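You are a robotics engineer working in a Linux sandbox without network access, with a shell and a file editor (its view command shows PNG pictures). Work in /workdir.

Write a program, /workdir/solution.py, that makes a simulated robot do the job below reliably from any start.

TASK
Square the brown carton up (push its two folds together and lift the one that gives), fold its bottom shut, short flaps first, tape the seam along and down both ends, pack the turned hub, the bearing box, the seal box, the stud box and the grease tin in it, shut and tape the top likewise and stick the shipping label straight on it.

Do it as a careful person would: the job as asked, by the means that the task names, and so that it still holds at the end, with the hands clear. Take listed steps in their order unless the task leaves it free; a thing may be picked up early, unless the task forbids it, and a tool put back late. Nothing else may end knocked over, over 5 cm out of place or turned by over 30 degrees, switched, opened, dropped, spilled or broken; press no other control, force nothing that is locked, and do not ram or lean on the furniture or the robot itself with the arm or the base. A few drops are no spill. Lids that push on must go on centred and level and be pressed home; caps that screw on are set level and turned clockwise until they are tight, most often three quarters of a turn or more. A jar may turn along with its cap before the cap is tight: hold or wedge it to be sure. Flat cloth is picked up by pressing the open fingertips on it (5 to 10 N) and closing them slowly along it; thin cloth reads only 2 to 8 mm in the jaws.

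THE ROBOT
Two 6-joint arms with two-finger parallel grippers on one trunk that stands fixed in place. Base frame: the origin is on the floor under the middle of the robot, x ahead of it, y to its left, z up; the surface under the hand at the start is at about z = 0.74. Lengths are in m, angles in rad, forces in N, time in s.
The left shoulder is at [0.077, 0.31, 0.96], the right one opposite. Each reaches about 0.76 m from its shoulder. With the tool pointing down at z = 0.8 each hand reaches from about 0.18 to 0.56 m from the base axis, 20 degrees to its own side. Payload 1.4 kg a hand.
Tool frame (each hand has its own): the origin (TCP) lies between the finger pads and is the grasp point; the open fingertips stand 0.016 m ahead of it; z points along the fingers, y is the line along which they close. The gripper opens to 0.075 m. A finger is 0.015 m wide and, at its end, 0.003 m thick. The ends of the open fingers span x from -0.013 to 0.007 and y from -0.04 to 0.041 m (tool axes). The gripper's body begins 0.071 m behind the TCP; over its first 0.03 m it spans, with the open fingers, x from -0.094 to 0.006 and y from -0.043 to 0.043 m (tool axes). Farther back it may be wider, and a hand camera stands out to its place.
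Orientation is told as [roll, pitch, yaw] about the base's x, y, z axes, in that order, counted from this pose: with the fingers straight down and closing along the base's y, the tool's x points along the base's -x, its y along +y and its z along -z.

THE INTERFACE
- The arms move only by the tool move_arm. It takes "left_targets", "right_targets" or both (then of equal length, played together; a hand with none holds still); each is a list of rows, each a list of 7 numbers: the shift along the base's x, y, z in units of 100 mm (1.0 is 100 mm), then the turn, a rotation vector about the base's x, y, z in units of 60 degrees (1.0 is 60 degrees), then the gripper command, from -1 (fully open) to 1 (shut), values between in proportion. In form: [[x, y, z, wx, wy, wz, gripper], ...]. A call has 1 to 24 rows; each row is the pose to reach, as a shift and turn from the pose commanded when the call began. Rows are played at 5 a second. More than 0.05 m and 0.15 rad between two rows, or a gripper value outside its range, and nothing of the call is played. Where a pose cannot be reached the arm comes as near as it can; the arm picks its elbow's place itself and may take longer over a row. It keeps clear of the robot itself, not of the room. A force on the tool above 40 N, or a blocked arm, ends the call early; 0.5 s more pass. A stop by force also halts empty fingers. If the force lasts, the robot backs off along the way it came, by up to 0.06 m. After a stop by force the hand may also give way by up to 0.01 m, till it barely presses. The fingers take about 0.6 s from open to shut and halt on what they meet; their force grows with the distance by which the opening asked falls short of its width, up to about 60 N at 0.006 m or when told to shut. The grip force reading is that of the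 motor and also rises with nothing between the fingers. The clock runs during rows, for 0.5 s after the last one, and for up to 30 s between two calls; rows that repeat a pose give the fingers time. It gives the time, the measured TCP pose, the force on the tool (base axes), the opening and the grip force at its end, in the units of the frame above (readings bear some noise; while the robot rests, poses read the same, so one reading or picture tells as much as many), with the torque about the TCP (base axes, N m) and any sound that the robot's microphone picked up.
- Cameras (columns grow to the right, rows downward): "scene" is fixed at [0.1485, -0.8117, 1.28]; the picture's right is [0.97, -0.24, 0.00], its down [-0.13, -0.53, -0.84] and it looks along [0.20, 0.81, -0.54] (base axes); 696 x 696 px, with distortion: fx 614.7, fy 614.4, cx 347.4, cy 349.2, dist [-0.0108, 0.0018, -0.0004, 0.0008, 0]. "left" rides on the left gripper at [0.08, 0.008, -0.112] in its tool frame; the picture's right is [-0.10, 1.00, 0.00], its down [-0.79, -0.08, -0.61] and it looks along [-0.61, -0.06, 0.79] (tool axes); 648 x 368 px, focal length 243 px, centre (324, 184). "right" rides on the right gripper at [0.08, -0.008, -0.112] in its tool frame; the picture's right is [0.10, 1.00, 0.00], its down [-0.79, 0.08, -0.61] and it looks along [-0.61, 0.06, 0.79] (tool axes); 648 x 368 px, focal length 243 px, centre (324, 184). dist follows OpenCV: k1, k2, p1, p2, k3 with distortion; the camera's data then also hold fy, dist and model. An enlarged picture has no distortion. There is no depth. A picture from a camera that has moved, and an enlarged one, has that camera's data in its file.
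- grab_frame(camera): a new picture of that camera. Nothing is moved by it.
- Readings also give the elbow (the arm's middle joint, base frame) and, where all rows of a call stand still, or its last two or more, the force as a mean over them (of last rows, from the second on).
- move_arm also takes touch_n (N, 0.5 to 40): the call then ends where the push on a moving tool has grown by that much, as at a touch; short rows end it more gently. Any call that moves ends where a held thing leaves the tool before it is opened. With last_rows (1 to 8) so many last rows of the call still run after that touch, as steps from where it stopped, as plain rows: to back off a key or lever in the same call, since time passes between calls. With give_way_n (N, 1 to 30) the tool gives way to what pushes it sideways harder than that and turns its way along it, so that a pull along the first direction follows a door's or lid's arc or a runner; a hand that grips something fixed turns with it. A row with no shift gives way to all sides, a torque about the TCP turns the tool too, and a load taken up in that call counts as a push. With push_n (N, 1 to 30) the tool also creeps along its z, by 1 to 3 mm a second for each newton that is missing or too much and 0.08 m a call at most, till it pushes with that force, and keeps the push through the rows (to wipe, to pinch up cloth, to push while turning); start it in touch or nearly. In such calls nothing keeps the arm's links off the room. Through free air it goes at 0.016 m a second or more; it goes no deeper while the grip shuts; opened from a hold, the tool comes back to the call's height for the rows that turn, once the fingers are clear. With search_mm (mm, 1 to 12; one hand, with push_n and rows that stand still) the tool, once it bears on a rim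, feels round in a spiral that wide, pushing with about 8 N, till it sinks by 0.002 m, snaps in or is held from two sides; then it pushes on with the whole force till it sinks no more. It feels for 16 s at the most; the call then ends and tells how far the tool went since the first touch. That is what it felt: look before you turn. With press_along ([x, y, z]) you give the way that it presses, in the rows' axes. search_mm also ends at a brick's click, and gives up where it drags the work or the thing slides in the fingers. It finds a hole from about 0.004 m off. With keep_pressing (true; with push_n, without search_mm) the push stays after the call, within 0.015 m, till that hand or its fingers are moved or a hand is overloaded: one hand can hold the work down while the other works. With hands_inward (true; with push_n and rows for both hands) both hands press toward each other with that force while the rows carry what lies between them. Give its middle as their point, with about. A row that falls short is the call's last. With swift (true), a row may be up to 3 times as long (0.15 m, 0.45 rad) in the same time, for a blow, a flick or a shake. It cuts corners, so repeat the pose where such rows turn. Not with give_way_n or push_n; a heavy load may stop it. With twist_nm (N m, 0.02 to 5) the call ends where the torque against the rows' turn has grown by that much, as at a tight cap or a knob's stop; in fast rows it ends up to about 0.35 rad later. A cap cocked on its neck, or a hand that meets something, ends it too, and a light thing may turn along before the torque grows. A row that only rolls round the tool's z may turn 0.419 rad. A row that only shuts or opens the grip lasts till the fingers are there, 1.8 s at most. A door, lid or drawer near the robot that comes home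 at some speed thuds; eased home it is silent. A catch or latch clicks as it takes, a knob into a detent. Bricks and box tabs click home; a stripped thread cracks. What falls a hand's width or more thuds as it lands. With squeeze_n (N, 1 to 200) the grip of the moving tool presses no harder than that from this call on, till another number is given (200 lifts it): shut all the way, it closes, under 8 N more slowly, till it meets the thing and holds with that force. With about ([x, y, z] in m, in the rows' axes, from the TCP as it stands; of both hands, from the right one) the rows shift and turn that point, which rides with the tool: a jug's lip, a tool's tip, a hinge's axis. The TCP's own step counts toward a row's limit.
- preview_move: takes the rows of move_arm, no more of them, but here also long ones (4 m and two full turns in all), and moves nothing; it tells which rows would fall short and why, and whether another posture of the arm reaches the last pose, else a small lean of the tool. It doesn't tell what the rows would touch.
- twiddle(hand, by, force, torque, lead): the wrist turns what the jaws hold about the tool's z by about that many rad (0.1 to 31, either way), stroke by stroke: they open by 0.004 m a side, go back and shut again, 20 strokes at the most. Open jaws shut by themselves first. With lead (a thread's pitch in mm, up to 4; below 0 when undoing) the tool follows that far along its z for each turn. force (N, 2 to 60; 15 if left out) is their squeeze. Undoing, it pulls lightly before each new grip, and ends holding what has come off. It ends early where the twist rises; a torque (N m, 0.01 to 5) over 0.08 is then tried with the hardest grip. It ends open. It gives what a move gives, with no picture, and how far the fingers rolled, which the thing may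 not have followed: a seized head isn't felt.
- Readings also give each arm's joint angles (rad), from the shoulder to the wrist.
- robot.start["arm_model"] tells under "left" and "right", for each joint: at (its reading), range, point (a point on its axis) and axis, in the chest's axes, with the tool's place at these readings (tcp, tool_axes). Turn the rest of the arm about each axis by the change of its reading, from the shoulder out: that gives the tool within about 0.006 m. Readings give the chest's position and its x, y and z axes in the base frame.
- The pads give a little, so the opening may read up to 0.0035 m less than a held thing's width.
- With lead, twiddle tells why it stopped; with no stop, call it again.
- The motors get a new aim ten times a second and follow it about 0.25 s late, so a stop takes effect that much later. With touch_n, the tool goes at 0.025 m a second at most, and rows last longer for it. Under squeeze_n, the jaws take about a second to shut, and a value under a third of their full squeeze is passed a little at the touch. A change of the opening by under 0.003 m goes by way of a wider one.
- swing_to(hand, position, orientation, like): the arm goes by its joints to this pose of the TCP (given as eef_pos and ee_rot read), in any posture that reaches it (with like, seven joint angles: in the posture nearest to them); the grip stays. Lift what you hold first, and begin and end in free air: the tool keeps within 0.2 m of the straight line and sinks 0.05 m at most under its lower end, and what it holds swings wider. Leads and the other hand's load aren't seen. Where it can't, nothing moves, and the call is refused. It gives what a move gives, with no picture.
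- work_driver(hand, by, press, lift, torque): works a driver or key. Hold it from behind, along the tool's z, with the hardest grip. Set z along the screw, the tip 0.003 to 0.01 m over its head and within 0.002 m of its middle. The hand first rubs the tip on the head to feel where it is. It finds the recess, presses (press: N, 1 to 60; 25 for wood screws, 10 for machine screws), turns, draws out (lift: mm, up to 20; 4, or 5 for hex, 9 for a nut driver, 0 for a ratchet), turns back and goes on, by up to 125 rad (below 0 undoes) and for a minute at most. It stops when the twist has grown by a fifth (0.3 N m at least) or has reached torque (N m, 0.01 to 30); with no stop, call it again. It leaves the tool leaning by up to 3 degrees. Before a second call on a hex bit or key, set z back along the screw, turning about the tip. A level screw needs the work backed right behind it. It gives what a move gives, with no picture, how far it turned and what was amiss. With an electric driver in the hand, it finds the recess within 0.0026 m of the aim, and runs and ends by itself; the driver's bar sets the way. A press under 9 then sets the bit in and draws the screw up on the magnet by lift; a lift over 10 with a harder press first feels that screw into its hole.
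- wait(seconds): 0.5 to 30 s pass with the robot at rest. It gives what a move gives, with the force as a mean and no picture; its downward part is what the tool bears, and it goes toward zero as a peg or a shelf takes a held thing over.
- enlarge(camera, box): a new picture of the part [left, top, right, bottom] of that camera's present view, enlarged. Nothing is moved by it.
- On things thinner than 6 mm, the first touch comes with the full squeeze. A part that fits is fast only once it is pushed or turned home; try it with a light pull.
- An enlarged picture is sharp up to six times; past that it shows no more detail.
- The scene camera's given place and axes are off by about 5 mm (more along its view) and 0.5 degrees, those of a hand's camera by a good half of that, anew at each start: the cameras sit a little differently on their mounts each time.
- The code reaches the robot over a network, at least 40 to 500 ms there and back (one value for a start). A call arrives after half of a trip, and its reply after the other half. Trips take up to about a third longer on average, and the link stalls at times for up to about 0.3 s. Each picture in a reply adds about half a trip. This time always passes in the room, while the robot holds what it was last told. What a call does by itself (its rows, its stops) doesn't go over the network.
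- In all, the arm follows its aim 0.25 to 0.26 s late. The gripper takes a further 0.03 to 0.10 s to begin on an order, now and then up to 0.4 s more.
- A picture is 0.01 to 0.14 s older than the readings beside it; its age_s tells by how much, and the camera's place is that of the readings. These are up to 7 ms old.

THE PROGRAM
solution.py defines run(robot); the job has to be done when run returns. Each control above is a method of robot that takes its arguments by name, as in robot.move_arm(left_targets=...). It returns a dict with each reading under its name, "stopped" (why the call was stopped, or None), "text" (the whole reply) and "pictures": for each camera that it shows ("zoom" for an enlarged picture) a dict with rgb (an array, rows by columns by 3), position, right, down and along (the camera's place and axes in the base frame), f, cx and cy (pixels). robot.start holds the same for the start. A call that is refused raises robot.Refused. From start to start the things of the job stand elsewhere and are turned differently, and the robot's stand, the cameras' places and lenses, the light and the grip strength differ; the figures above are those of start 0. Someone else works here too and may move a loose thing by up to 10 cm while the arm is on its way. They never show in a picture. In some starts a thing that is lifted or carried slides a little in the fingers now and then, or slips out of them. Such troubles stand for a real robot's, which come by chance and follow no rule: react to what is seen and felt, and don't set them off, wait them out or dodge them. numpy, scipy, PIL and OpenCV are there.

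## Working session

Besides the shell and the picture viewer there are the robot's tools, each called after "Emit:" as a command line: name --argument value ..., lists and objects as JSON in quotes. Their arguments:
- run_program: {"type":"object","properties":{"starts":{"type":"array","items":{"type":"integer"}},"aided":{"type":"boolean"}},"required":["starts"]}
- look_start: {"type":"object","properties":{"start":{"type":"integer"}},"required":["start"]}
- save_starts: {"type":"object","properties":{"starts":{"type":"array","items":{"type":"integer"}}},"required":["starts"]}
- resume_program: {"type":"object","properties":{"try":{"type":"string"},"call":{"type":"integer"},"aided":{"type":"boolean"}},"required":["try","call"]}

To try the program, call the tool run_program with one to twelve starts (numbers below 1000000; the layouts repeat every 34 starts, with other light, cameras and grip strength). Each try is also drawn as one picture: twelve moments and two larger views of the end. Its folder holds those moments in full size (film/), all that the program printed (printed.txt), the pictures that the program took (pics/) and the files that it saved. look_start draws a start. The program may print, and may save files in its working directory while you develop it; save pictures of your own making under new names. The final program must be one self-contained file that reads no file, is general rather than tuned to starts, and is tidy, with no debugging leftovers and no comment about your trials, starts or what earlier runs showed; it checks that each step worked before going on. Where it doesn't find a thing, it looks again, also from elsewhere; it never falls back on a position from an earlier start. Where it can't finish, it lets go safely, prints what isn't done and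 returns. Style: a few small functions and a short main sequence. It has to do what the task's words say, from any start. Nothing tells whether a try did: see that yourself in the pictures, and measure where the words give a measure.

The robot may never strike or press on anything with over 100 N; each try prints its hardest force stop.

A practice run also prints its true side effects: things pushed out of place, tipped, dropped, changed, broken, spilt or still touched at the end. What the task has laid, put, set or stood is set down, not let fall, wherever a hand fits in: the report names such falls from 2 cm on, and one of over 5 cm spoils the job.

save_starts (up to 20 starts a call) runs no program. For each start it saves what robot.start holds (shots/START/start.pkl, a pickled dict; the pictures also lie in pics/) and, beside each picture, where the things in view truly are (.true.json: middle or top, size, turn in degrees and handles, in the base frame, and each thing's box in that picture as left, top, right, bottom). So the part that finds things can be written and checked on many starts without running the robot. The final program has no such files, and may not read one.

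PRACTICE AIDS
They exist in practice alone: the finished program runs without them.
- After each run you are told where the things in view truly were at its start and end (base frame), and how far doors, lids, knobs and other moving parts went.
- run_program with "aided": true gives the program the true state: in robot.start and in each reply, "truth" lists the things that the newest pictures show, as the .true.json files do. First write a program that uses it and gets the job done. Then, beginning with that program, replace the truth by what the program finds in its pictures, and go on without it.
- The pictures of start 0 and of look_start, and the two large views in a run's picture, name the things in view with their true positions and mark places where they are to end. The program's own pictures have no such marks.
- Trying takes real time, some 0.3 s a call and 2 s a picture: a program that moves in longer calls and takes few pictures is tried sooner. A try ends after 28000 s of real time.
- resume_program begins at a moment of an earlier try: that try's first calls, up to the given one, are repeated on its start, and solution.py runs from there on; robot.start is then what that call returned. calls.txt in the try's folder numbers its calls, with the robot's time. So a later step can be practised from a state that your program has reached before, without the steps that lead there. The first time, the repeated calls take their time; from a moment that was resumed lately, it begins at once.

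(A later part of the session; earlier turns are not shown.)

```bash
cd /workdir; cat dev/box.py
```

```text
def parked(arm):
    return Aim(arm.shoulder + (0.3, 0.2 * arm.shoulder[1], 0.06), facing(0, 20), OPEN)


def park(rig, *arms):
    rig.travel({arm: parked(arm) for arm in arms})


def arrive(rig, goals):
    before = rig.carton.spot
    rig.arrive(goals, 'carton', lambda: see_carton(rig).spot.off(before) > 0.025)
    return rig.carton


def withdraw(rig):
    """Draw the hands back and up from whatever they touch; a hand that has lost its load counts as empty."""
    for arm in rig.arms:
        if not len(arm.held) or arm.load[0] and arm.width < 0.008:
            arm.work_with(FINGERTIP)
            rig.grasp = rig.grasp if arm is rig.left else None
        back = arm.at + 0.01 * Z - 0.04 * arm.R[:, 2] * (not len(arm.held))
        arm.trim = np.zeros(6)
        with suppress(Upset):
            if not len(arm.held) and arm.aim.grip == SHUT and arm.width > 0.004:
                rig.go(arm, arm.at, grip=jaws(arm.width + 0.02), hold=2)
            rig.follow({arm: [Aim(arm.at), Aim(back), Aim(back + 0.06 * Z)][:3 if arm.at[2] < TABLE + 0.27 else 1]}, speed=0.08)


def until(rig, task, done, step, tries=5):
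    """Repeat a step till it has done its work."""
    for left in range(tries, -1, -1):
        try:
            if done():
                return
            if left:
                step()
        except Upset as trouble:
            log('note', task, trouble)  # DEV
            withdraw(rig)
            see_carton(rig, rig.carton, *rig.carton.variants())
    raise Stuck(f'could not {task}')


def drag_aim(flat, goal, share, style, z=0.013, press=0.0, pull=0.0):
    """The aim for a fingertip on the flat carton, that share of its way to a goal."""
    uv, faced = style
    way = goal(*uv) - flat(*uv)
    return Aim(flat.toward(goal, share)(*uv, z), faced, SHUT, pull * way / max(np.linalg.norm(way), 0.02) - press * Z)


def drag_holds(rig, flat, goal):
    """For each arm, where on the flat carton and how a fingertip can drag it; and how easy that is."""
    near, holds, least = rig.others(('table', 'carton', *GOODS)), {}, np.inf
    for arm, places in zip(rig.arms, (((-0.06, 0), (-0.085, -0.04), (-0.085, -0.09)), ((0.17, 0), (0.13, 0)))):
        styles = [(uv, facing(heading(flat.toward(goal, 0.5)(*uv) - arm.shoulder), lean)) for lean in (32, 42, 50, 22, 10) for uv in places]
        aims = lambda style: [drag_aim(flat, goal, share, style, *pose) for share in (1, 0) for pose in ((0.013, 6, 2.5), (0.06,))]
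        holds[arm], ease = rig.easiest(arm, styles, aims, near, 0.2)
        least = min(least, ease)
    return holds, least


def drag_flat(rig, goal):
    """Slide the flat carton under two fingertips."""
    L, R = rig.arms
    flat = rig.carton.base
    holds = drag_holds(rig, flat, goal)[0]
    aims = lambda share, *pose: {arm: drag_aim(flat, goal, share, style, *pose) for arm, style in holds.items()}
    both = lambda steps, **how: rig.follow({arm: [aims(*step)[arm] for step in steps] for arm in holds}, **how)
    flat = arrive(rig, aims(0, 0.06)).base
    both([(0, 0.03)])
    rig.settle(L, R)
    both([(0, 0.013), (0, 0.013, 6)], speed=0.06, hold=1)
    both([(share, 0.013, 6, 2.5) for share in np.linspace(0, 1, 6)], speed=0.07, hold=1)
    for _ in range(2):
        for arm in holds:
            rig.steer(arm, X, Y)
        both([(1, 0.013, 6, 2.5)], hold=1)
    both([(1, 0.013, 6), (1, 0.016), (1, 0.07)], speed=0.1)
    see_carton(rig, flat_carton(goal), flat_carton(flat))


def opening_hands(rig, flat, gaping):
    """How the left hand is to pin the lip and draw it back, how the right one is to lift the fold, and how easy that is."""
    L, R = rig.arms
    near = rig.others(('table', 'carton'))
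    space = {0: room(rig, [flat.block((0.36, 0.27, 0.08), 0.076, 0.013)]) + 0.02}
    if gaping:
        space = {back: room(rig, [flat.block((0.45, 0.245, 0.15), 0.032, 0.013 - back)]) - 0.02 for back in (0, 0.02, 0.04)}
    pins = [(facing(flat.heading + 90 - off, lean, -90), back) for back in space for off in (15, 25, 35, 45, 55)
            for lean in ((38, 34, 30, 42) if gaping else (28, 24, 33))]
    hooks = [facing(flat.heading + 175, lean, -90) for lean in (38, 33, 28, 23)]

    def eases(pin):
        faced, back = pin
        yield min(space[back], 30 * (flat(0.018, -0.102 - back)[0] - rig.low[0]) - 0.2)
        yield rig.ease(L, Aim(flat(0.018, -0.132, 0.02), faced, SHUT), near)
        yield from (rig.ease(L, Aim(flat(0.018, -0.105 - by), faced, SHUT, -14 * Z), near) for by in {0, back})
    pin, left = best_of(pins, eases, 0.08)
    hook, right = rig.easiest(R, hooks, lambda faced: [Aim(flat(u, -0.03, z), faced, jaws(0.04)) for u, z in ((0.3, 0), (0, 0.09))], near, 0.15)
    return *pin, hook, min(left, right)


def swing_open(rig):
    """Pin the lower flap with the left hand; the right pushes the right fold in and lifts it.

    Of a flat carton only a narrow lip can be pinned, so it is opened a little. Once it gapes, it is drawn
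    clear of the things behind it and opened fully."""
    L, R = rig.arms
    flat, wall = rig.carton.base, rig.carton.wall
    gaping = wall > 5
    arc = lambda angle, r: hinge + r * (sincos(angle)[0] * Z + sincos(angle)[1] * flat.a)
    pinning = lambda push: Aim(hold, push=push, most_give=0.089 if gaping else 0.095)
    pin, drawn, hook, ease = opening_hands(rig, flat, gaping)
    log('hook', np.degrees(np.arccos(-hook[2, 2])).round(), 'pin', np.degrees(np.arccos(-pin[2, 2])).round(), heading(pin[:, 2]).round(), drawn, round(ease, 2))  # DEV
    R.work_with(FINGERTIP - 0.02 * Y)
    hinge = flat(0.105, -0.03)
    flat = arrive(rig, {L: Aim(flat(0.018, -0.132, 0.06), pin, SHUT), R: Aim(arc(max(wall - 25, 0), 0.175) + 0.07 * Z, hook, jaws(0.04))}).base
    lip, hinge, n = flat(0.018, -0.132), flat(0.105, -0.03), flat.n
    fold = arc(max(wall - 25, 0), 0.175)
    rig.follow({L: [Aim(lip + 0.02 * Z)], R: [Aim(fold + 0.02 * Z)]}, speed=0.1)
    rig.settle(L, R)
    if gaping:
        lip[2], hinge[2] = rig.floors
        rig.follow({L: [Aim(lip + 0.012 * Z), Aim(lip + 0.028 * n + 0.01 * Z)], R: [Aim(arc(max(wall - 25, 2), 0.175))] * 2}, speed=0.05)
        rig.settle(L, within=0.002)
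        if drawn:
            drawing = [Aim(lip + (0.03 - back) * n + 0.002 * Z, push=-7 * Z - pull * n, most_give=0.065) for back, pull in ((0, 0), (drawn, 1.5))]
            rig.follow({L: drawing}, speed=0.03, spin=0.15, hold=1)
            lip = lip + ((L.at - lip) @ n - 0.03) * n
        hold = lip + 0.03 * n + 0.002 * Z
        rig.follow({L: [pinning(-14 * Z)]}, speed=0.03, spin=0.15, hold=1)
    else:
        rig.follow({L: [Aim(lip, push=-2 * Z)], R: [Aim(fold, push=-2 * Z)]}, speed=0.03, hold=1)
        lip[2], hinge[2] = rig.floors = L.at[2], R.at[2]
        rig.follow({L: [Aim(lip + 0.02 * Z), Aim(lip + 0.005 * Z)], R: [Aim(arc(0, 0.175) + 0.025 * Z)] * 2}, speed=0.04)
        rig.settle(L, within=0.001)
        hold = lip + 0.028 * n + 0.002 * Z
        rig.follow({L: [Aim(lip + 0.016 * n + 0.005 * Z), Aim(lip + 0.028 * n, push=n - 3 * Z), pinning(n - 13 * Z)]},
                   speed=0.03, spin=0.15, hold=1)
    log('lip height', 1000 * (L.at[2] - lip[2]), rig.floors)  # DEV
    flat = see_carton(rig, rig.carton._replace(spot=rig.carton.spot.moved(0, (L.at - flat(0, -0.114)) @ n))).base
    hinge = flat(0.105, -0.03, hinge[2] - TABLE)
    inward = unit((L.at - arc(0, 0.15)) * (1, 1, 0))
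    if gaping:
        steps = [(max(wall - 25, 2), 0.165, 0)] + [(angle, 0.139, 2) for angle in np.arange(max(wall - 10, 4), 66, 5)]
        steps += [(angle, 0.135, 3) for angle in range(70, 141, 10)]
        rig.follow({L: [pinning(-14 * Z - 0.7 * push * inward) for _, _, push in steps],
                    R: [Aim(arc(angle, r), push=push * inward) for angle, r, push in steps]}, speed=0.06, hold=1)
        shot(rig, 'max', flat(0, 0, .05))  # DEV
        rig.robot.wait(seconds=5)
        back = [arc(angle, 0.135) for angle in range(130, 69, -10)] + [arc(60, 0.15), arc(60, 0.17), arc(60, 0.2)]
    else:
        rig.follow({R: [Aim(arc(0, 0.17) + 0.02 * Z), Aim(arc(0, 0.17), push=-Z),
                        Aim(arc(0, 0.143), push=3 * inward - Z)]}, speed=0.04, hold=1)
        hinge = R.at - 0.148 * flat.a
        rig.follow({R: [Aim(arc(angle, 0.145), push=2.5 * inward) for angle in range(5, 36, 5)]}, speed=0.03, hold=5)
        shot(rig, 'gape', flat(0, 0, .05))  # DEV
        back = [arc(15, 0.148), arc(8, 0.165), arc(15, 0.18)]
    rig.follow({R: [Aim(at) for at in back], L: [pinning(-13 * Z)] * len(back)}, speed=0.08)
    rig.follow({L: [Aim(L.at + 0.006 * Z - 0.003 * n), Aim(lip + 0.02 * Z), Aim(lip + 0.06 * Z)]}, speed=0.08)
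    R.work_with(FINGERTIP)
    see_carton(rig, *map(rig.carton.opened, (75, 45, 15) if gaping else (12, 2)))


def square(rig):
    def step():
        if rig.carton.wall <= 5 and rig.carton.base.off(rig.opening) > slack[-1]:
            slack.append(slack[-1] + 0.008)
            drag_flat(rig, rig.opening)
        else:
            swing_open(rig)
    slack = [0.02]
    until(rig, 'square the carton up', lambda: rig.carton.wall > 62, step, 9)


class Carry:
    """A way to clamp the carton's end walls, lift it, roll it about its length and set it down as the goal shows.

    The left hand's two fingertips turn the carton; the right hand's tip is the pivot. One that stays lying is only slid.
    An open tube is clamped askew, so that the pressure squares it."""

    def __init__(self, rig, carton, goal, lifted=True):
        self.carton, self.goal, self.roll = carton, goal, 90 * (carton.standing != goal.standing)
        self.lift = 0.025 if self.roll else 0.012 * goal.standing * lifted
        overhang = FLAP * sincos(np.clip(-min(carton.flaps[SHORTS]), 0, 90))[0]
        self.away = 0.035 + overhang * (overhang > 0.015)
        self.bow, self.ease = best_of((0, 0.02, 0.04, 0.06), lambda bow: (room(rig, [self.hull(share, bow)]) for share in (0.5, 0.35, 0.65)), 0.15)
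        marks = [(0, self.away), (1, self.away)] + [(share, 0) for share in np.linspace(0, 1, 7)]
        middle = (carton.spot.heading + goal.spot.heading) / 2
        spins = sorted(range(-105, 121, 15), key=lambda spin: abs(spin - self.roll))
        pivots = lambda way, side: [(way + side * off, lean, spin) for off in (0, 15, 30, 45, 60) for lean in (60, 50, 70) for spin in (0, -45, 45, -90, 90)]
        styles = ([(0, lean, spin) for spin in spins for lean in (65, 75, 55, 88)] if self.lift else pivots(middle, 1), pivots(middle + 180, -1))
        near = [rig.others(['carton']) + [Block(spot(0, 0, z), spot.R, vec(0.098, 0.14, 0.14))]
                + carton._replace(spot=spot).boards()[4::6] * int(overhang > 0.015)
                for spot, _, z in (self.place(share, self.bow) for share, _ in marks)]
        self.styles = {}
        for arm, choices in zip(rig.arms, styles):
            eases = lambda style: (rig.ease(arm, self.aim(arm, style, *mark), blocks) for mark, blocks in zip(marks, near))
            self.styles[arm], ease = best_of(choices, eases, 0.15)
            self.ease = min(self.ease, ease)

    def place(self, share, bow):
        """Spot, roll and height of the carton on a way that bows toward the robot, round what stands behind it."""
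        done = np.clip(1.5 * share - 0.25, 0, 1)
        sine, cosine = sincos(self.roll * done)
        height = self.carton.middle * cosine + self.goal.middle * sine + self.lift * min(1, 6 * share, 6 - 6 * share)
        spot = self.carton.spot.toward(self.goal.spot, done)
        return Spot(spot.at - bow * np.sin(np.pi * done) * X, spot.heading), self.roll * done, height

    def hull(self, share, bow):
        spot, turned, z = self.place(share, bow)
        hull, R = self.carton._replace(spot=spot).hull(), turn(spot.a, -turned)
        return Block(spot(0, 0, z) + R @ (hull.at - spot(0, 0, self.carton.middle)), R @ hull.R, hull.half)

    def aim(self, arm, style, share, away=0.0, press=0.0):
        spot, turned, z = self.place(share, self.bow)
        end = -1 if arm.name == 'left' else 1
        slant, across = sincos(self.carton.wall)[1], turn(spot.a, -turned - 90 * self.carton.standing) @ Z
        askew = (0.008 + 0.03 * slant) * (max(self.carton.flaps) < 45)
        reach = LONG / 2 * spot.a + askew * (across + slant * (share == 0) * spot.a)
        aim = Aim(spot(end * away, 0, z) + end * reach, facing(*style), SHUT, -end * press * unit(reach))
        if end < 0 < self.lift:
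            return aim._replace(R=turn(spot.a, style[2] - turned) @ facing(spot.heading, style[1]), grip=jaws(0.06))
        return aim


def carry(rig, goal):
    way, force = Carry(rig, rig.carton, goal), 4.5 if rig.goods else 7
    if way.ease < 0.03:
        way = max(way, Carry(rig, rig.carton, goal, False), key=lambda each: each.ease)
    log('carry', list(way.styles.values()), '%.2f' % way.ease, 'bow', way.bow)  # DEV
    both = lambda steps, **how: rig.follow({arm: [way.aim(arm, style, *s) for s in steps] for arm, style in way.styles.items()}, **how)
    way.carton = arrive(rig, {arm: way.aim(arm, style, 0, way.away) for arm, style in way.styles.items()})
    both([(0, 0.02)])
    rig.settle(*rig.arms)
    both([(0, 0.002), (0, 0, force)], speed=0.04, hold=1)
    try:
        both([(share, 0, force) for share in np.linspace(0, 1, 19)[1:]], speed=0.1, spin=0.5, hold=1)
        shot(rig, 'down', goal.spot(0, 0, .1))  # DEV
        both([(1, 0.002), (1, way.away)], speed=0.05)
    except Upset as trouble:
        log('note carry', trouble)  # DEV
        withdraw(rig)
    see_carton(rig, goal, way.carton)


def bring(rig, station, within=0.03):
    """Have the standing carton at a station, its walls square; they may spring back a little."""
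    def step():
        carry(rig, rig.carton._replace(spot=station, wall=90))
        slack[:] = 0.03, 12
    slack = [within, 7]
    until(rig, 'move the carton', lambda: rig.carton.spot.off(station) < slack[0] and abs(rig.carton.wall - 90) < slack[1], step, 4)


def roll_over(rig, station):
    """Give the carton a quarter turn about its length, so that the side toward the robot comes up."""
    def step():
        goal = rig.carton.rolled(station)
        there, ease = rig.carton._replace(spot=station), Carry(rig, rig.carton, goal).ease
        cramped = rig.carton.spot.off(station) > 0.03 and ease < 0.05 and Carry(rig, rig.carton, there).ease > ease
        carry(rig, there if cramped else goal)
    was = rig.carton.standing
    until(rig, 'turn the carton over', lambda: rig.carton.standing != was, step, 4)


def flap_tip(hinge, out, angle, lever):
    """A point on a flap that is folded inward by an angle."""
    sine, cosine = sincos(angle)
    return hinge + lever * (cosine * Z - sine * out)


def flap_aim(carton, arm, style, angle, effort=0.85, lever=0.06):
    """The aim for a fingertip on a short flap at an angle; it pushes inward, or outward if the effort is negative."""
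    out, (sine, cosine) = carton.spot.a * (-1 if arm.name == 'left' else 1), sincos(angle)
    hinge = carton.spot(0, 0.008, carton.rim) + 0.107 * out
    way, lean = heading(-out) + style[0], np.interp(angle, (0, 135), (style[1], 30)) if effort >= 0 else style[1] - 18
    force = effort * (angle * effort >= 0) * min(2.5 + 0.058 * abs(angle), 7)
    return Aim(flap_tip(hinge, out, angle, lever), facing(way, lean, style[2]), SHUT, -force * (cosine * out + sine * Z))


def flap_styles(rig, carton, poses):
    """For each arm, how it can take these poses at its flap and how easily; both lean alike where they can."""
    near = rig.others(['carton']) + [carton.spot.block((LONG - 0.01, WIDE - 0.01, carton.rim - 0.05))]
    styles, leans = {}, [55, 45, 35]
    for arm, offs in ((rig.right, (0, -10, -20, -30, -40)), (rig.left, (0, 10, 20))):
        styles[arm] = rig.easiest(arm, [(off, lean, roll) for off in offs for lean in leans for roll in (0, -20, 20)],
                                  lambda style: [flap_aim(carton, arm, style, *pose) for pose in poses], near, 0.06)
        leans.sort(key=lambda lean: abs(lean - styles[arm][0][1]))
    return styles


def work_flaps(rig, start, ready, bend, dwell, leave, outcomes):
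    """Bend both short flaps at once, so that the pushes cancel, and keep them bent for a while."""
    styles = flap_styles(rig, rig.carton, [ready] + bend[::2])
    log('fold', list(styles.values()))  # DEV
    aims = lambda pose: {arm: flap_aim(rig.carton, arm, style, *pose) for arm, (style, _) in styles.items()}
    both = lambda poses, **how: rig.follow({arm: [aims(pose)[arm] for pose in poses] for arm in rig.arms}, **how)
    arrive(rig, aims(start))
    both([ready], speed=0.12)
    rig.settle(*rig.arms)
    both(bend, speed=0.06, spin=0.3, hold=1)
    rig.robot.wait(seconds=dwell)
    shot(rig, 'max', rig.carton.spot(0, 0, .1))  # DEV
    both(leave, speed=0.1)
    see_carton(rig, *(rig.carton.bent(SHORTS, angle) for angle in outcomes))


def spread(rig):
    """Bend the short flaps outward, to make way for the hand."""
    bring(rig, rig.folding)
    first, idle = max(*rig.carton.flaps[SHORTS], 0), -1e-3
    bend = [(angle, -0.68, np.interp(angle, (-30, 0), (0.052, 0.06))) for angle in np.linspace(first, -80, 6)]
    leave = [(-50, idle), (-20, idle), (10, idle), (10, idle, 0.11)]
    work_flaps(rig, (first + 20, idle, 0.11), (first + 30, idle), bend, 2, leave, (-42, -10))


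def flare(rig):
    """Pinch the near long flap of the packed carton and bend it outward."""
    def aim(style, angle, lever=0.048, width=0.0):
        faced = turn(carton.spot.a, -angle) @ facing(carton.spot.heading + style[1], style[2])
        return Aim(flap_tip(carton.spot(0, -0.0765, carton.rim), -carton.spot.n, angle, lever), faced, jaws(width))
    carton, near = rig.carton, rig.others(['carton'])
    first, styles = carton.flaps[0], [(arm, way, lean) for lean in (15, 30, 45, 0) for arm, way in zip(rig.arms, (0, 180))]
    style, ease = best_of(styles, lambda style: (rig.ease(style[0], aim(style, angle), near) for angle in (first, -20, -41)), 0.1)
    log('fold flare', style[0].name, style[1:], ease)  # DEV
    arm = style[0]
    carton = arrive(rig, {each: aim(style, first, 0.11, 0.04) if each is arm else parked(each) for each in rig.arms})
    rig.follow({arm: [aim(style, first, width=0.04)]}, speed=0.1)
    rig.settle(arm)
    rig.go(arm, grip=SHUT, hold=3)
    rig.follow({arm: [aim(style, angle) for angle in np.linspace(first, -41, 5)]}, speed=0.06, spin=0.4, hold=10)
    shot(rig, 'max', rig.carton.spot(0, 0, .1))  # DEV
    rig.follow({arm: [aim(style, angle) for angle in (-30, -20, -10)]}, speed=0.06, spin=0.4)
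    rig.follow({arm: [aim(style, -10, width=0.04)]}, hold=2)
    rig.follow({arm: [aim(style, -10, 0.11, 0.04)]}, speed=0.1)
    see_carton(rig, carton.bent([0], -10), carton)


def fold_short(rig):
    """The short flaps spring back, so they are folded well past level."""
    bring(rig, rig.folding)
    first = min(rig.carton.flaps[1], rig.carton.flaps[3], 0)
    work_flaps(rig, (first - 15, 0, 0.11), (first - 25,), [(angle,) for angle in (*np.arange(first, 55, 15), 60, 80, 100, 120, 140)],
               6, [(120, 0), (90, 0), (60, 0), (30, 0), (15, 0, 0.1)], (88, 60, 20, -10))


def long_aim(hinge, out, style, angle, lever=0.06):
    aside = np.interp(angle, (50, 90), (0, 0.025)) * np.cross(Z, out)
    faced = facing(heading(-out) + style[0], np.interp(angle, (0, 70), (style[1], 42)), style[2])
    return Aim(flap_tip(hinge, out, angle, lever) + aside, faced, SHUT)


def long_styles(rig, carton):
    near = rig.others(['carton']) + [carton.spot.block((LONG - 0.01, WIDE - 0.01, carton.middle))]
    aims = lambda side: lambda style: [long_aim(carton.spot(0, 0.08 * side, carton.rim), side * carton.spot.n, style, angle) for angle in (-25, 30, 90)]
    styles = [(off, lean, roll) for off in (45, 55, 65, 35) for lean in (55, 45, 65) for roll in (0, -20, 20)]
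    return {arm: rig.easiest(arm, styles, aims(side), near, 0.06) for arm, side in zip(rig.arms, (1, -1))}


def fold_long(rig):
    """Crease the far flap while the right hand backs the carton, then the near one while the left holds it down."""
    L, R = rig.arms
    bring(rig, rig.taping)
    styles, box = long_styles(rig, rig.carton), rig.carton.spot
    log('fold', list(styles.values()))  # DEV
    n, outs = box.n, {L: box.n, R: -box.n}
    hinges_of = lambda carton: {arm: carton.spot(0, 0, carton.rim + 0.003) + 0.08 * out for arm, out in outs.items()}
    aim = lambda arm, *pose: long_aim(hinges[arm], outs[arm], styles[arm][0], *pose)
    backing = lambda *pose: aim(R, *pose)._replace(R=facing(box.heading + 110, 55))

    def fold(worker, helper, hold, give, angle):
        out, force, lever, start = outs[worker], 4.5, 0.055, hinges[worker] - (helper.at @ n) * n
        for _ in range(8):
            sine, cosine = sincos(min(angle + 14, 90))
            hinge = lambda: start + (helper.at @ n) * n - give * (0.3 + 0.7 * sincos(angle)[1]) * out
            hinges[worker] = hinge()
            rig.follow({worker: [aim(worker, min(angle + 22, 90), lever)._replace(push=-force * (cosine * out + sine * Z))],
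                        helper: [hold._replace(push=hold.push + force * cosine * out)]}, speed=0.06, hold=1)
            reach = worker.at - hinge()
            before, angle, radius = angle, max(np.degrees(np.arctan2(-reach @ out, reach[2])), 0), np.hypot(reach @ out, reach[2])
            log('note %.0f %.0f r%.3f' % (angle, force, radius))  # DEV
            if radius > 0.088:
                raise Upset('the finger has slipped off the flap')
            if angle > 80:
                return
            force = min(force + (2 if angle < before + 10 else 0.8), 13)
            lever = np.clip(lever + 0.6 * (0.058 - radius), 0.035, 0.06)

    hinges, (near, far) = hinges_of(rig.carton), np.clip(rig.carton.flaps[LONGS], (-15, 0), 55)
    hinges = hinges_of(arrive(rig, {L: aim(L, far - 15, 0.11), R: backing(-50, 0.05)}))
    rig.follow({L: [aim(L, far - 25)], R: [backing(-45, 0.035)]}, speed=0.12)
    rig.settle(L, R)
    sine, cosine = sincos(far)
    rig.follow({L: [aim(L, far, 0.055)._replace(push=-2 * (cosine * n + sine * Z))],
                R: [backing(near, 0.025)._replace(push=2 * cosine * n)]}, speed=0.05, hold=1)
    hinges[L] = hinges[L] + ((R.at - R.aim.at) @ n) * n
    fold(L, R, Aim(R.aim.at), 0.014, far)
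    hinges[R] = hinges[L] - 0.16 * n
    pin = aim(L, 90)._replace(at=L.at, push=-(13 if rig.carton.flaps[4] > 45 else 10) * Z)
    rig.follow({L: [pin] * 2, R: [backing(-40, 0.045), aim(R, near - 15)]}, speed=0.08)
    fold(R, L, pin, 0.006, near)
    rig.robot.wait(seconds=4)
    shot(rig, 'folded', box(0, 0, .15), .35)  # DEV
    rig.follow({arm: [aim(arm, *pose) for pose in ((75,), (50,), (20, 0.1))] for arm in rig.arms}, speed=0.1)
    see_carton(rig, *(rig.carton.bent(LONGS, angles) for angles in ((50, 50), (10, 50), (10, 10))))


def fold_shorts(rig):
    """A long flap that leans in bars the way of short ones that stand out, so it is bent outward first."""
    def step():
        if not rig.goods and min(rig.carton.flaps[SHORTS]) < -6 and rig.carton.flaps[0] > 1.5 - 3 * len(tried):
            flare(rig)
        tried.append(True)
        fold_short(rig)
    tried = []
    until(rig, 'fold the short flaps', lambda: min(rig.carton.flaps[SHORTS]) > 79, step)


def fold_longs(rig):
    until(rig, 'fold the long flaps', lambda: min(rig.carton.flaps[LONGS]) > 41, lambda: fold_long(rig), 4)
```

```bash
cd /workdir; cat dev/goods.py dev/plan.py; cat tmp/c1.py
```

```text
Berth = namedtuple('Berth', 'u v z way leans tilt')
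BERTHS = {'turned hub': Berth(0, -0.025, 0.003, 180, (0, 12), 0), 'bearing box': Berth(0.06, 0.006, 0.006, 0, (30,), 7),
          'seal box': Berth(-0.06, 0.006, 0.006, 180, (30,), 7), 'stud box': Berth(0, 0.037, 0.005, 180, (0, 11), 16),
          'grease tin': Berth(0.002, 0.027, 0.034, 180, (0, 16), 7)}
WEIGHTS = {'turned hub': 1.8, 'bearing box': 1.2, 'seal box': 0.7, 'stud box': 1.2, 'grease tin': 0.7}
LEANS, SKEWS = (0, 20, 35, 46, 52), (0, 15, -15)
SLIDING = ((25, 0), (38, 0), (44, 0), (52, 0), (50, -90), (50, 90), (62, -90), (62, 90))


def girth(name):
    return 0.037 if name == 'turned hub' else GOODS[name][1]


def grip_aim(name, spot, lean, up=0.0, slack=0.03):
    """The aim for a hand round a good; the jaws close across the spot's heading. What goes to the carton's ends juts out ahead."""
    faced, back = facing(spot.heading, lean), 0.0005 * min(lean, BERTHS[name].leans[0])
    return Aim(spot(-back, 0, up + (0.0345 if name == 'turned hub' else 0.024)) + faced @ FINGERTIP, faced, jaws(girth(name) + slack))


def hover_aim(name, spot, lean):
    """The aim for a hand whose camera has the good in view."""
    return grip_aim(name, spot.moved(-0.06 * sincos(lean)[0]), lean, 0.07)


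def holds(name, spot, skews=(0,)):
    """The spot with all headings at which a hand can close on the good."""
    ways = range(0, 360, 20 if name in ROUND else 180 if name == 'stud box' else 90)
    return [spot.moved(degrees=way + skew) for skew in (skews[:1] if name in ROUND else skews) for way in ways]


def beside(rig, *but):
    """The known things, the carton as its single boards."""
    return rig.others(('carton', *but)) + rig.boards


def handy(rig, arm, name, spots, lean):
    """Of these spots, the first at which an arm can easily hold a good; and that ease."""
    near, loose = beside(rig, name), beside(rig, name, 'table')

    def eases(spot):
        low = grip_aim(name, spot, lean)
        yield from (rig.ease(arm, aim, near) for aim in (low, grip_aim(name, spot, lean, 0.07)))
        yield 10 * gap(arm.balls(arm.solve(*arm.tool(low))[0], low.grip)[-2:], loose)
        yield rig.ease(arm, hover_aim(name, spot, lean), near)
        yield rig.apart(*(low if each is arm else parked(each) for each in rig.arms)) - 0.65
    return best_of(spots, eases, 0.1)


def taking(rig, arm, name, leans, place=None):
    """The easiest hold and lean with which an arm can take a good where it stands, or at a place; and that ease."""
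    def eases(way):
        yield min(handy(rig, arm, name, [way[0]], way[1])[1], 0.1) - 0.0015 * way[2]
    ways = [(spot, lean, abs(skew)) for skew in SKEWS[:1 if name in ROUND else 3] for lean in leans for spot in holds(name, place or rig.goods[name], (skew,))]
    (spot, lean, _), ease = best_of(ways, eases, 0.1)
    return spot, lean, ease


def free_spots(rig, name, favoured, taboo=()):
    """Places for a good, well apart from all else, the nearest to a favoured one first."""
    places = within(table_places(0.02), rig.low + 0.042, rig.high - (0.045, 0.05))
    blocks = rig.others((name, 'table', 'leaflet'))
    places = [at for at in places if gap(np.r_[at, 0.058][None], blocks) > 0 and (not taboo or gap(np.r_[at, 0.046][None], taboo) > 0)]
    return [Spot(at, 0) for at in sorted(places, key=lambda at: np.linalg.norm(at[:2] - favoured))]


def approach_good(rig, arm, name, aim):
    """Bring a hand over a good and make sure that it still stands where it stood."""
    before, other = rig.goods[name], rig.arms[arm is rig.left]
    rig.arrive({other: parked(other), arm: aim}, name, lambda: np.linalg.norm(see_good(rig, name, before, arm).at - before.at) > 0.02)
    return rig.goods[name]


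def take_good(rig, arm, name, spot, lean):
    now = approach_good(rig, arm, name, hover_aim(name, spot, lean))
    spot = min(holds(name, now if name not in ROUND else Spot(now.at, spot.heading), SKEWS), key=spot.off)
    for up in (0.03, 0.0):
        rig.follow({arm: [grip_aim(name, spot, lean, up)]}, speed=0.1)
        rig.settle(arm, within=0.002)
    rig.go(arm, grip=SHUT, hold=3)
    log('grip', name, arm.width)  # DEV
    if not -0.008 < arm.width - girth(name) < (0.016 if name == 'stud box' else 0.006):
        raise Upset(f'the {name} is not in the hand')
    arm.work_with(FINGERTIP, (WEIGHTS[name], np.zeros(3)), (0, 0, 0.005, 0.035))
    rig.carried = name, spot, lean
    del rig.blocks[name]
    rig.shift(arm, 0.07 * Z, speed=0.12)
    log('grip sag', (arm.at - arm.aim.at) * 1000)  # DEV


def lower_good(rig, arm, aim, over):
    """Lower the held good by aims that are given for a height and a slack of the jaws; tells whether it got right down."""
    shut = lambda up: aim(up, 0)._replace(grip=SHUT)
    for up in (over, 0.012):
        rig.follow({arm: [shut(up)]}, speed=0.1)
        rig.settle(arm, within=0.002, tries=3 if up > 0.03 else 1)
    rig.follow({arm: [shut(0.004), shut(-0.003)]}, speed=0.04, hold=1)
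    log('down', (arm.at - shut(0).at) * 1000)  # DEV
    return arm.at[2] < shut(0).at[2] + 0.007


def release_good(rig, arm, aim, away):
    arm.work_with(FINGERTIP)
    rig.follow({arm: [aim(0, 0)._replace(grip=SHUT)]})
    rig.follow({arm: [aim(0, 0.013)]}, hold=2)
    rig.follow({arm: [aim(0.035, 0.013), away]}, speed=0.1)


def set_down(rig, arm, place=None):
    """Set the held good down on a place; if none is given or something is in the way there, where it was taken."""
    name, taken, lean = rig.carried
    aim = lambda up, slack: grip_aim(name, spot, lean, up, slack)
    for spot in filter(None, (place, taken)):
        rig.travel({arm: aim(0.07, 0)._replace(grip=SHUT)})
        if lower_good(rig, arm, aim, 0.04) or spot is taken:
            break
        rig.shift(arm, 0.07 * Z, speed=0.1)
    release_good(rig, arm, aim, hover_aim(name, spot, lean))
    see_good(rig, name, spot, arm)
    if place and spot is taken:
        for each in [each for each, known in rig.goods.items() if each != name and np.linalg.norm(known.at - place.at) < 0.17]:
            rig.travel({arm: hover_aim(name, place, lean)})
            see_good(rig, each, rig.goods[each].toward(place, 0.5), arm)


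def sliding_aims(name, start, goal, faced):
    """The aims that slide a good: a steep fingertip drags it by its top, two also turn it; a flat one pushes it from behind."""
    way, steep = unit(goal.at - start.at), faced[2, 2] < -0.75
    balls, hold = hand_balls(0), GOODS[name][2] * Z if steep else 0.017 * Z
    balls[:, :3] = start.at + (balls[:, :3] - FINGERTIP) @ faced.T
    while not steep and gap(balls + np.r_[hold, 0], [start.block(GOODS[name])]) < 0.008:
        hold = hold - 0.004 * way
    grip = jaws(0.034 * (abs(goal.heading - start.heading) > 20))
    aim = lambda spot, by=0, press=0, pull=0: Aim(spot.at + hold + by, spot.R @ start.R.T @ faced, grip, pull * way - steep * press * Z)
    return [aim(start, 0.04 * Z), aim(start, 0.012 * steep * Z), aim(start, 0, 5), aim(start, 0, 5, 2), aim(goal, 0.012 * way, 5, 2),
            aim(goal, 0, 5), aim(goal, 0.003 * Z), aim(goal, 0.06 * Z)]


def slide_way(rig, name):
    """With which arm, held how, and to where a good can best be slid, straight or round a corner; and how easy that is."""
    spot, near, loose = rig.goods[name], beside(rig, name), beside(rig, name, 'table')

    def eases(way):
        arm, faced, stops = way
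        for start, goal in zip((spot, *stops), stops):
            yield 10 * min(*(goal.at[:2] - rig.low), *(rig.high - goal.at[:2])) - 0.3
            if goal not in free:
                free[goal] = clearance([start.toward(goal, share).block(GOODS[name]) for share in (0.35, 0.7, 1)], loose)
            yield 10 * free[goal] + 0.04
            for aim in sliding_aims(name, start, goal, faced)[:5:2]:
                yield rig.ease(arm, aim, near)
                yield 10 * gap(np.r_[aim.at, 0.007][None], loose)
        if goal not in taken:
            taken[goal] = max(taking(rig, taker, name, LEANS, goal)[2] for taker in rig.arms)
        yield taken[goal]
    shifted = lambda start, far, way: Spot(start.at + far * turn(Z, way) @ X, spot.heading)
    paths, free, taken = [(shifted(spot, far, way),) for far in (0.05, 0.08, 0.11) for way in range(90, 271, 30)], {}, {}
    paths += [(corner, shifted(corner, far, 180)) for aside in (0.06, 0.09, 0.12, 0.17, 0.22)
              for corner in (shifted(spot, aside, 90), shifted(spot, aside, -90)) for far in (0.08, 0.12)]
    ways = [(arm, facing(heading(spot.at - arm.shoulder) + off, *style), stops)
            for stops in paths for style in SLIDING for arm in rig.arms for off in (0, -25, 25)]
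    turned = [shifted(spot, far, way).moved(degrees=by) for far in (0.02, 0.04) for way in range(0, 360, 45) for by in (50, -50, 70, -70)]
    ways += [(arm, facing(heading(spot.at - arm.shoulder) - 0.5 * (goal.heading - spot.heading), *style), (goal,))
             for goal in turned * (name == 'stud box') for style in SLIDING[:2] for arm in rig.arms]
    failed = lambda way: any(np.abs(way[1] - faced).max() < 0.1 and at.off(spot) < 0.015 for faced, at in rig.slides)
    (arm, faced, stops), ease = best_of([way for way in ways if not failed(way)], eases, 0.07)
    return arm, faced, stops[0], ease


def slide_good(rig, name):
    """Slide a good that no hand can close on to a better place."""
    arm, faced, goal, ease = slide_way(rig, name)
    log('move slide', arm.name, name, goal.at, np.degrees(np.arccos(-faced[2, 2])).round(), round(ease, 2))  # DEV
    if ease < -0.06:
        raise Stuck(f'the {name} is out of reach')
    spot = approach_good(rig, arm, name, Aim(rig.goods[name](0, 0, 0.07), faced, SHUT))
    rig.slides.append((faced, spot))
    aims = sliding_aims(name, spot, goal, faced)
    for aim in aims[:2]:
        rig.follow({arm: [aim]}, speed=0.1)
        rig.settle(arm, within=0.002)
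    rig.follow({arm: aims[2:3]}, speed=0.05, hold=1)
    rig.follow({arm: aims[3:5]}, speed=0.05, hold=1)
    shot(rig, 'slid', goal.at, .25)  # DEV
    rig.follow({arm: aims[5:]}, speed=0.05)
    rig.travel({arm: Aim(goal(0, 0, 0.08))})
    see_good(rig, name, goal, arm)


def move_good(rig, arm, name, targets):
    """Have an arm take a good to the first of some spots that it reaches well; tells whether it could."""
    def eases(lean):
        yield taking(rig, arm, name, [lean])[2]
        yield handy(rig, arm, name, places, lean)[1]
    places = [spot for target in targets for spot in holds(name, target)]
    lean, ease = best_of(LEANS, eases, 0.1)
    log('move', arm.name, name, lean, round(ease, 2))  # DEV
    if ease > 0.02:
        place = handy(rig, arm, name, places, lean)[0]
        take_good(rig, arm, name, *taking(rig, arm, name, [lean])[:2])
        set_down(rig, arm, place)
    return ease > 0.02


def put_aside(rig, name, zones=()):
    return move_good(rig, rig.left, name, free_spots(rig, name, (0.36, 0.2), [*zones, *rig.zones])[:25])


def relay_spots(rig, arm, name, leans):
    """A few spots at which an arm could take a good with ease."""
    spots = []
    for free in free_spots(rig, name, (rig.low[0] + 0.08, 0.02), [rig.goods[name].block((0.001, 0.001, 0.01))]):
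        way, far = heading(free.at - arm.shoulder), np.linalg.norm((free.at - arm.shoulder)[:2])
        found = [handy(rig, arm, name, [free.moved(degrees=way + by) for by in (0, 30, -30, 60, -60, 90, -90)], lean)
                 for lean in leans if far < 0.48 + 0.0033 * lean]
        spots += [spot for spot, ease in found if ease > 0.07][:1]
        if len(spots) > 7:
            break
    return spots


def clear_spot(rig, name, spot):
    """Move another good away from a spot; tells whether it could."""
    zones = [spot.block((0.13, 0.13, 0.1))]
    return any(put_aside(rig, each, zones) for each in list(rig.goods) if each != name and clearance([rig.blocks[each]], zones) < 0)


def clear_relay(rig, name, leans):
    """Clear the place where the left hand would put a good for the right; tells whether another good was moved."""
    with rig.ignoring(GOODS):
        spots = [spot for spot in relay_spots(rig, rig.right, name, leans) if spot.at[1] > rig.carton.spot.at[1]]
    return bool(spots) and clear_spot(rig, name, spots[0])


def clear_around(rig, name):
    """Move away a good that keeps the hands from another; tells whether it could."""
    with rig.ignoring(GOODS):
        hemmed = max(taking(rig, arm, name, LEANS)[2] for arm in rig.arms) > 0.04
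    return hemmed and max(taking(rig, arm, name, LEANS)[2] for arm in rig.arms) <= 0.04 and clear_spot(rig, name, rig.goods[name])


def hand_over(rig, arm, name, leans):
    """Tells whether an arm can take a good with one of these leans; if not, the good is moved to or toward where it can."""
    if taking(rig, arm, name, leans)[2] > 0.04:
        return True
    other = rig.arms[arm is rig.left]
    brings = lambda mover, wanted: taking(rig, mover, name, LEANS)[2] > 0.02 and move_good(rig, mover, name, relay_spots(rig, arm, name, wanted))
    clears = lambda wanted: arm is rig.right and clear_relay(rig, name, wanted)
    if not (brings(other, leans) or clears(leans) or brings(arm, leans) or clears(LEANS[:4]) or brings(other, LEANS[:4]) or clear_around(rig, name)):
        slide_good(rig, name)
    return False


def berth_aim(carton, name, lean, up, slack, aside=0.0):
    """The aim for a good over its berth; those at the ends are pushed up to the wall as they come down."""
    u, v, z, way, leans, tilt = BERTHS[name]
    spot = carton.spot.moved(u + aside, v, way).moved(np.interp(up, (0.004, 0.012), (0.02 * (leans[0] > 0), 0)))
    tilted = turn(carton.spot.a, tilt)
    aim = grip_aim(name, spot, lean, 0, slack)
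    rise = z + up + abs(sincos(tilt)[0]) * GOODS[name][1] / 2
    return Aim(spot(0, 0, rise) + tilted @ (aim.at - spot.at), tilted @ aim.R, aim.grip)


def pack_good(rig, name):
    R, leans = rig.right, BERTHS[name].leans
    for arm in rig.arms:
        if len(arm.held) and not (arm is R and rig.carried[0] == name and rig.carried[2] in leans):
            set_down(rig, arm)
    if not len(R.held):
        until(rig, 'spread the short flaps', lambda: max(rig.carton.flaps[SHORTS]) < -22, lambda: spread(rig), 4)
        bring(rig, rig.folding)
        if not hand_over(rig, R, name, leans):
            return
        take_good(rig, R, name, *taking(rig, R, name, leans)[:2])
    lean = rig.carried[2]
    rig.travel({R: berth_aim(rig.carton, name, lean, 0.19 - BERTHS[name].z, 0)._replace(grip=SHUT)})
    carton = see_carton(rig)
    park(rig, rig.left)
    for over, aside in ((0.15 - BERTHS[name].z, 0), (0.025, 0.009), (0.025, -0.009), (0.025, 0)):
        aim = lambda up, slack: berth_aim(carton, name, lean, up, slack, aside)
        if lower_good(rig, R, aim, over):
            break
    release_good(rig, R, aim, aim(0.18 - BERTHS[name].z, 0.013))
    del rig.goods[name]
    rig.eyes.hand(R); log('shot', last_pic(), in_box(carton))  # DEV


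def pack(rig):
    for name in BERTHS:
        until(rig, f'pack the {name}', lambda: name not in rig.goods, lambda: pack_good(rig, name), 12)


def stow(rig):
    """Put the goods out of the zones in which the carton is to be worked, and within reach of the left hand."""
    L = rig.left

    def step(name):
        for arm in rig.arms:
            if len(arm.held):
                set_down(rig, arm)
        if hand_over(rig, L, name, LEANS) and not put_aside(rig, name):
            slide_good(rig, name)

    def clear(name):
        return name in rig.blocks and clearance([rig.blocks[name]], rig.zones) > 0.002 and np.linalg.norm((rig.goods[name].at - L.shoulder)[:2]) < 0.665

    for name in sorted(GOODS, key=lambda name: rig.goods[name].at[0]):
        until(rig, f'move the {name} aside', lambda: clear(name), lambda: step(name), 6)
    rig.zones = []


SEALED = np.repeat([0.0, 90.0], 4)


def near_spots(x, y, way, ways):
    """Spots round a favoured one, the nearest first."""
    spots = [Spot((x + dx, y + dy), way + by) for dx in np.arange(-0.04, 0.101, 0.02) for dy in np.arange(-0.16, 0.121, 0.02) for by in ways]
    return sorted(spots, key=Spot((x, y), way).off)


def room(rig, blocks):
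    """How far (dm) some blocks stay from the things that remain in their places."""
    return 10 * clearance(blocks, rig.others(('table', 'carton', *GOODS)))


def footing(rig, spot):
    """How far (dm) a standing carton stays from the table's near edge."""
    return 10 * (cuboid(spot.block((LONG, WIDE, HIGH)))[:, 0].min() - rig.low[0])


def both_ends_up(spot):
    return Carton(spot, True, 90, np.zeros(8)), Carton(spot, True, 90, SEALED)


def opening_station(rig):
    def eases(spot):
        yield 30 * (min(spot(0.018, -0.132)[0], spot(0.28, -0.03)[0]) - rig.low[0]) - 0.2
        yield from (opening_hands(rig, spot.moved(0, v), gaping)[-1] for gaping, v in ((False, 0), (True, 0.014)))
        yield drag_holds(rig, rig.carton.base, spot)[1] - 0.05
        tube = flat_carton(spot.moved(0, 0.02)).opened(90)
        yield Carry(rig, tube, tube._replace(spot=rig.folding)).ease
    return best_of(near_spots(max(rig.low[0] + 0.15, 0.43), -0.17, -90, (0, -10, 10, -20, 20, -30)), eases, 0.07)


def folding_station(rig):
    """Where the short flaps are folded and the goods are packed."""
    def eases(spot):
        upturned, upright = both_ends_up(spot)
        yield footing(rig, spot) - 0.08
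        yield room(rig, upright.bent(SHORTS, -80).boards()) - 0.1
        yield room(rig, upturned._replace(standing=False).boards()) - 0.05
        yield from (rig.ease(rig.right, berth_aim(upright, name, lean, up, 0), rig.others(['carton', 'table']))
                    for name, berth in BERTHS.items() for lean in berth.leans for up in (0, 0.09))
        for carton, first in ((upright, -60), (upturned, -25)):
            yield from (ease for _, ease in flap_styles(rig, carton, ((first,), (30,), (70,), (140,))).values())
        taped, lying = both_ends_up(rig.taping), upright._replace(standing=False)
        yield from (Carry(rig, *ends).ease for ends in ((lying, upturned), (taped[0], lying), (lying, upright), (upright, taped[1]), (upturned, taped[0])))
    return best_of(near_spots(max(rig.low[0] + 0.13, 0.41), -0.17, -85, (0, -10, 10, -20)), eases, 0.06)


def taping_station(rig):
    """Where the long flaps are folded and taped."""
    L, R = rig.arms

    def eases(spot):
        yield np.interp(footing(rig, spot), (-0.35, -0.25, -0.06), (-0.1, 0.03, 0.06))
        yield room(rig, both_ends_up(spot)[1].boards()) - 0.1
        for carton in both_ends_up(spot)[::-1]:
            near = rig.others(['carton', 'roll', 'handle'])
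            yield from (rig.ease(L, aim, near) for aim in (steadying_aim(carton, 0, 15, 3), astride_aim(carton, 0, 0.03, 16)))
            hold_gun(rig, LIFTED)
            rolling = [roller_aim(rig, carton, *pose) for pose in ROLLER_WAY]
            rolling = [rig.ease(R, aim, near) for aim in rolling] + [rig.apart(steadying_aim(carton), aim) - 0.42 for aim in rolling[-3:-1]]
            R.work_with(FINGERTIP)
            rig.grasp = None
            yield from rolling
            yield from (ease for _, ease in long_styles(rig, carton).values())
        yield from (Carry(rig, carton, carton).ease for carton in both_ends_up(spot))
    return best_of(near_spots(max(rig.low[0] + 0.12, 0.4), -0.2, -50, (0, 8, 15, -8)), eases, 0.06)


def labelling_station(rig):
    def eases(spot):
        carton = rig.carton._replace(spot=spot)
        yield footing(rig, spot) + 0.12
        yield room(rig, carton.boards()) - 0.1
        yield label_style(rig, carton)[1]
        yield Carry(rig, rig.carton, carton).ease
    return best_of(near_spots(*rig.carton.spot.at[:2], rig.carton.spot.heading, (0, -10, 10)), eases, 0.06)


def plan_stations(rig):
    """Choose where to work on the carton, and note the zones that have to be free of goods."""
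    with rig.ignoring(GOODS):
        rig.taping, c = taping_station(rig)
        rig.folding, b = folding_station(rig)
        rig.opening, a = opening_station(rig)
    log('plan', *('%.2f,%.2f,%.0f e%.2f |' % (*s.at[:2], s.heading, e) for s, e in ((rig.opening, a), (rig.folding, b), (rig.taping, c))))  # DEV
    dragged = [rig.carton.base.toward(rig.opening, share).block((0.39, 0.27, 0.1), 0.075) for share in (0.3, 0.6, 1)]
    rig.zones = dragged + [rig.opening.block((0.38, 0.32, 0.1), 0, -0.01), rig.folding.block((0.4, 0.24, 0.1)), rig.taping.block((0.36, 0.22, 0.1))]
exec(open('/workdir/tmp/off.py').read())
def ck(start,name):
    fs=sorted(glob.glob('/workdir/ckpt/%d_*.pkl'%start),key=os.path.getmtime)
    for f in fs[::-1]:
        n,state,errors,arms,start0=pickle.load(open(f,'rb'))
        if n==name: break
    class Rb: start=start0
    rig=Rig(Rb); rig.eyes.learn(errors,[])
    for n,v in state.items(): setattr(rig,n,thaw(v))
    for a,d in zip(rig.arms,arms): vars(a).update({n:thaw(v) for n,v in d.items()})
    return rig
def thaw(v):
    return {k: thaw(x) for k, x in v.items()} if isinstance(v, dict) else v[1] if v[0] == 'v' else list(map(thaw, v[1:])) if v[0] == 'L' else Spot(*v[1:]) if v[0] == 'Spot' else tuple(map(thaw, v[1:])) if v[0] == 'T' else globals()[v[0]](*map(thaw, v[1:]))
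```

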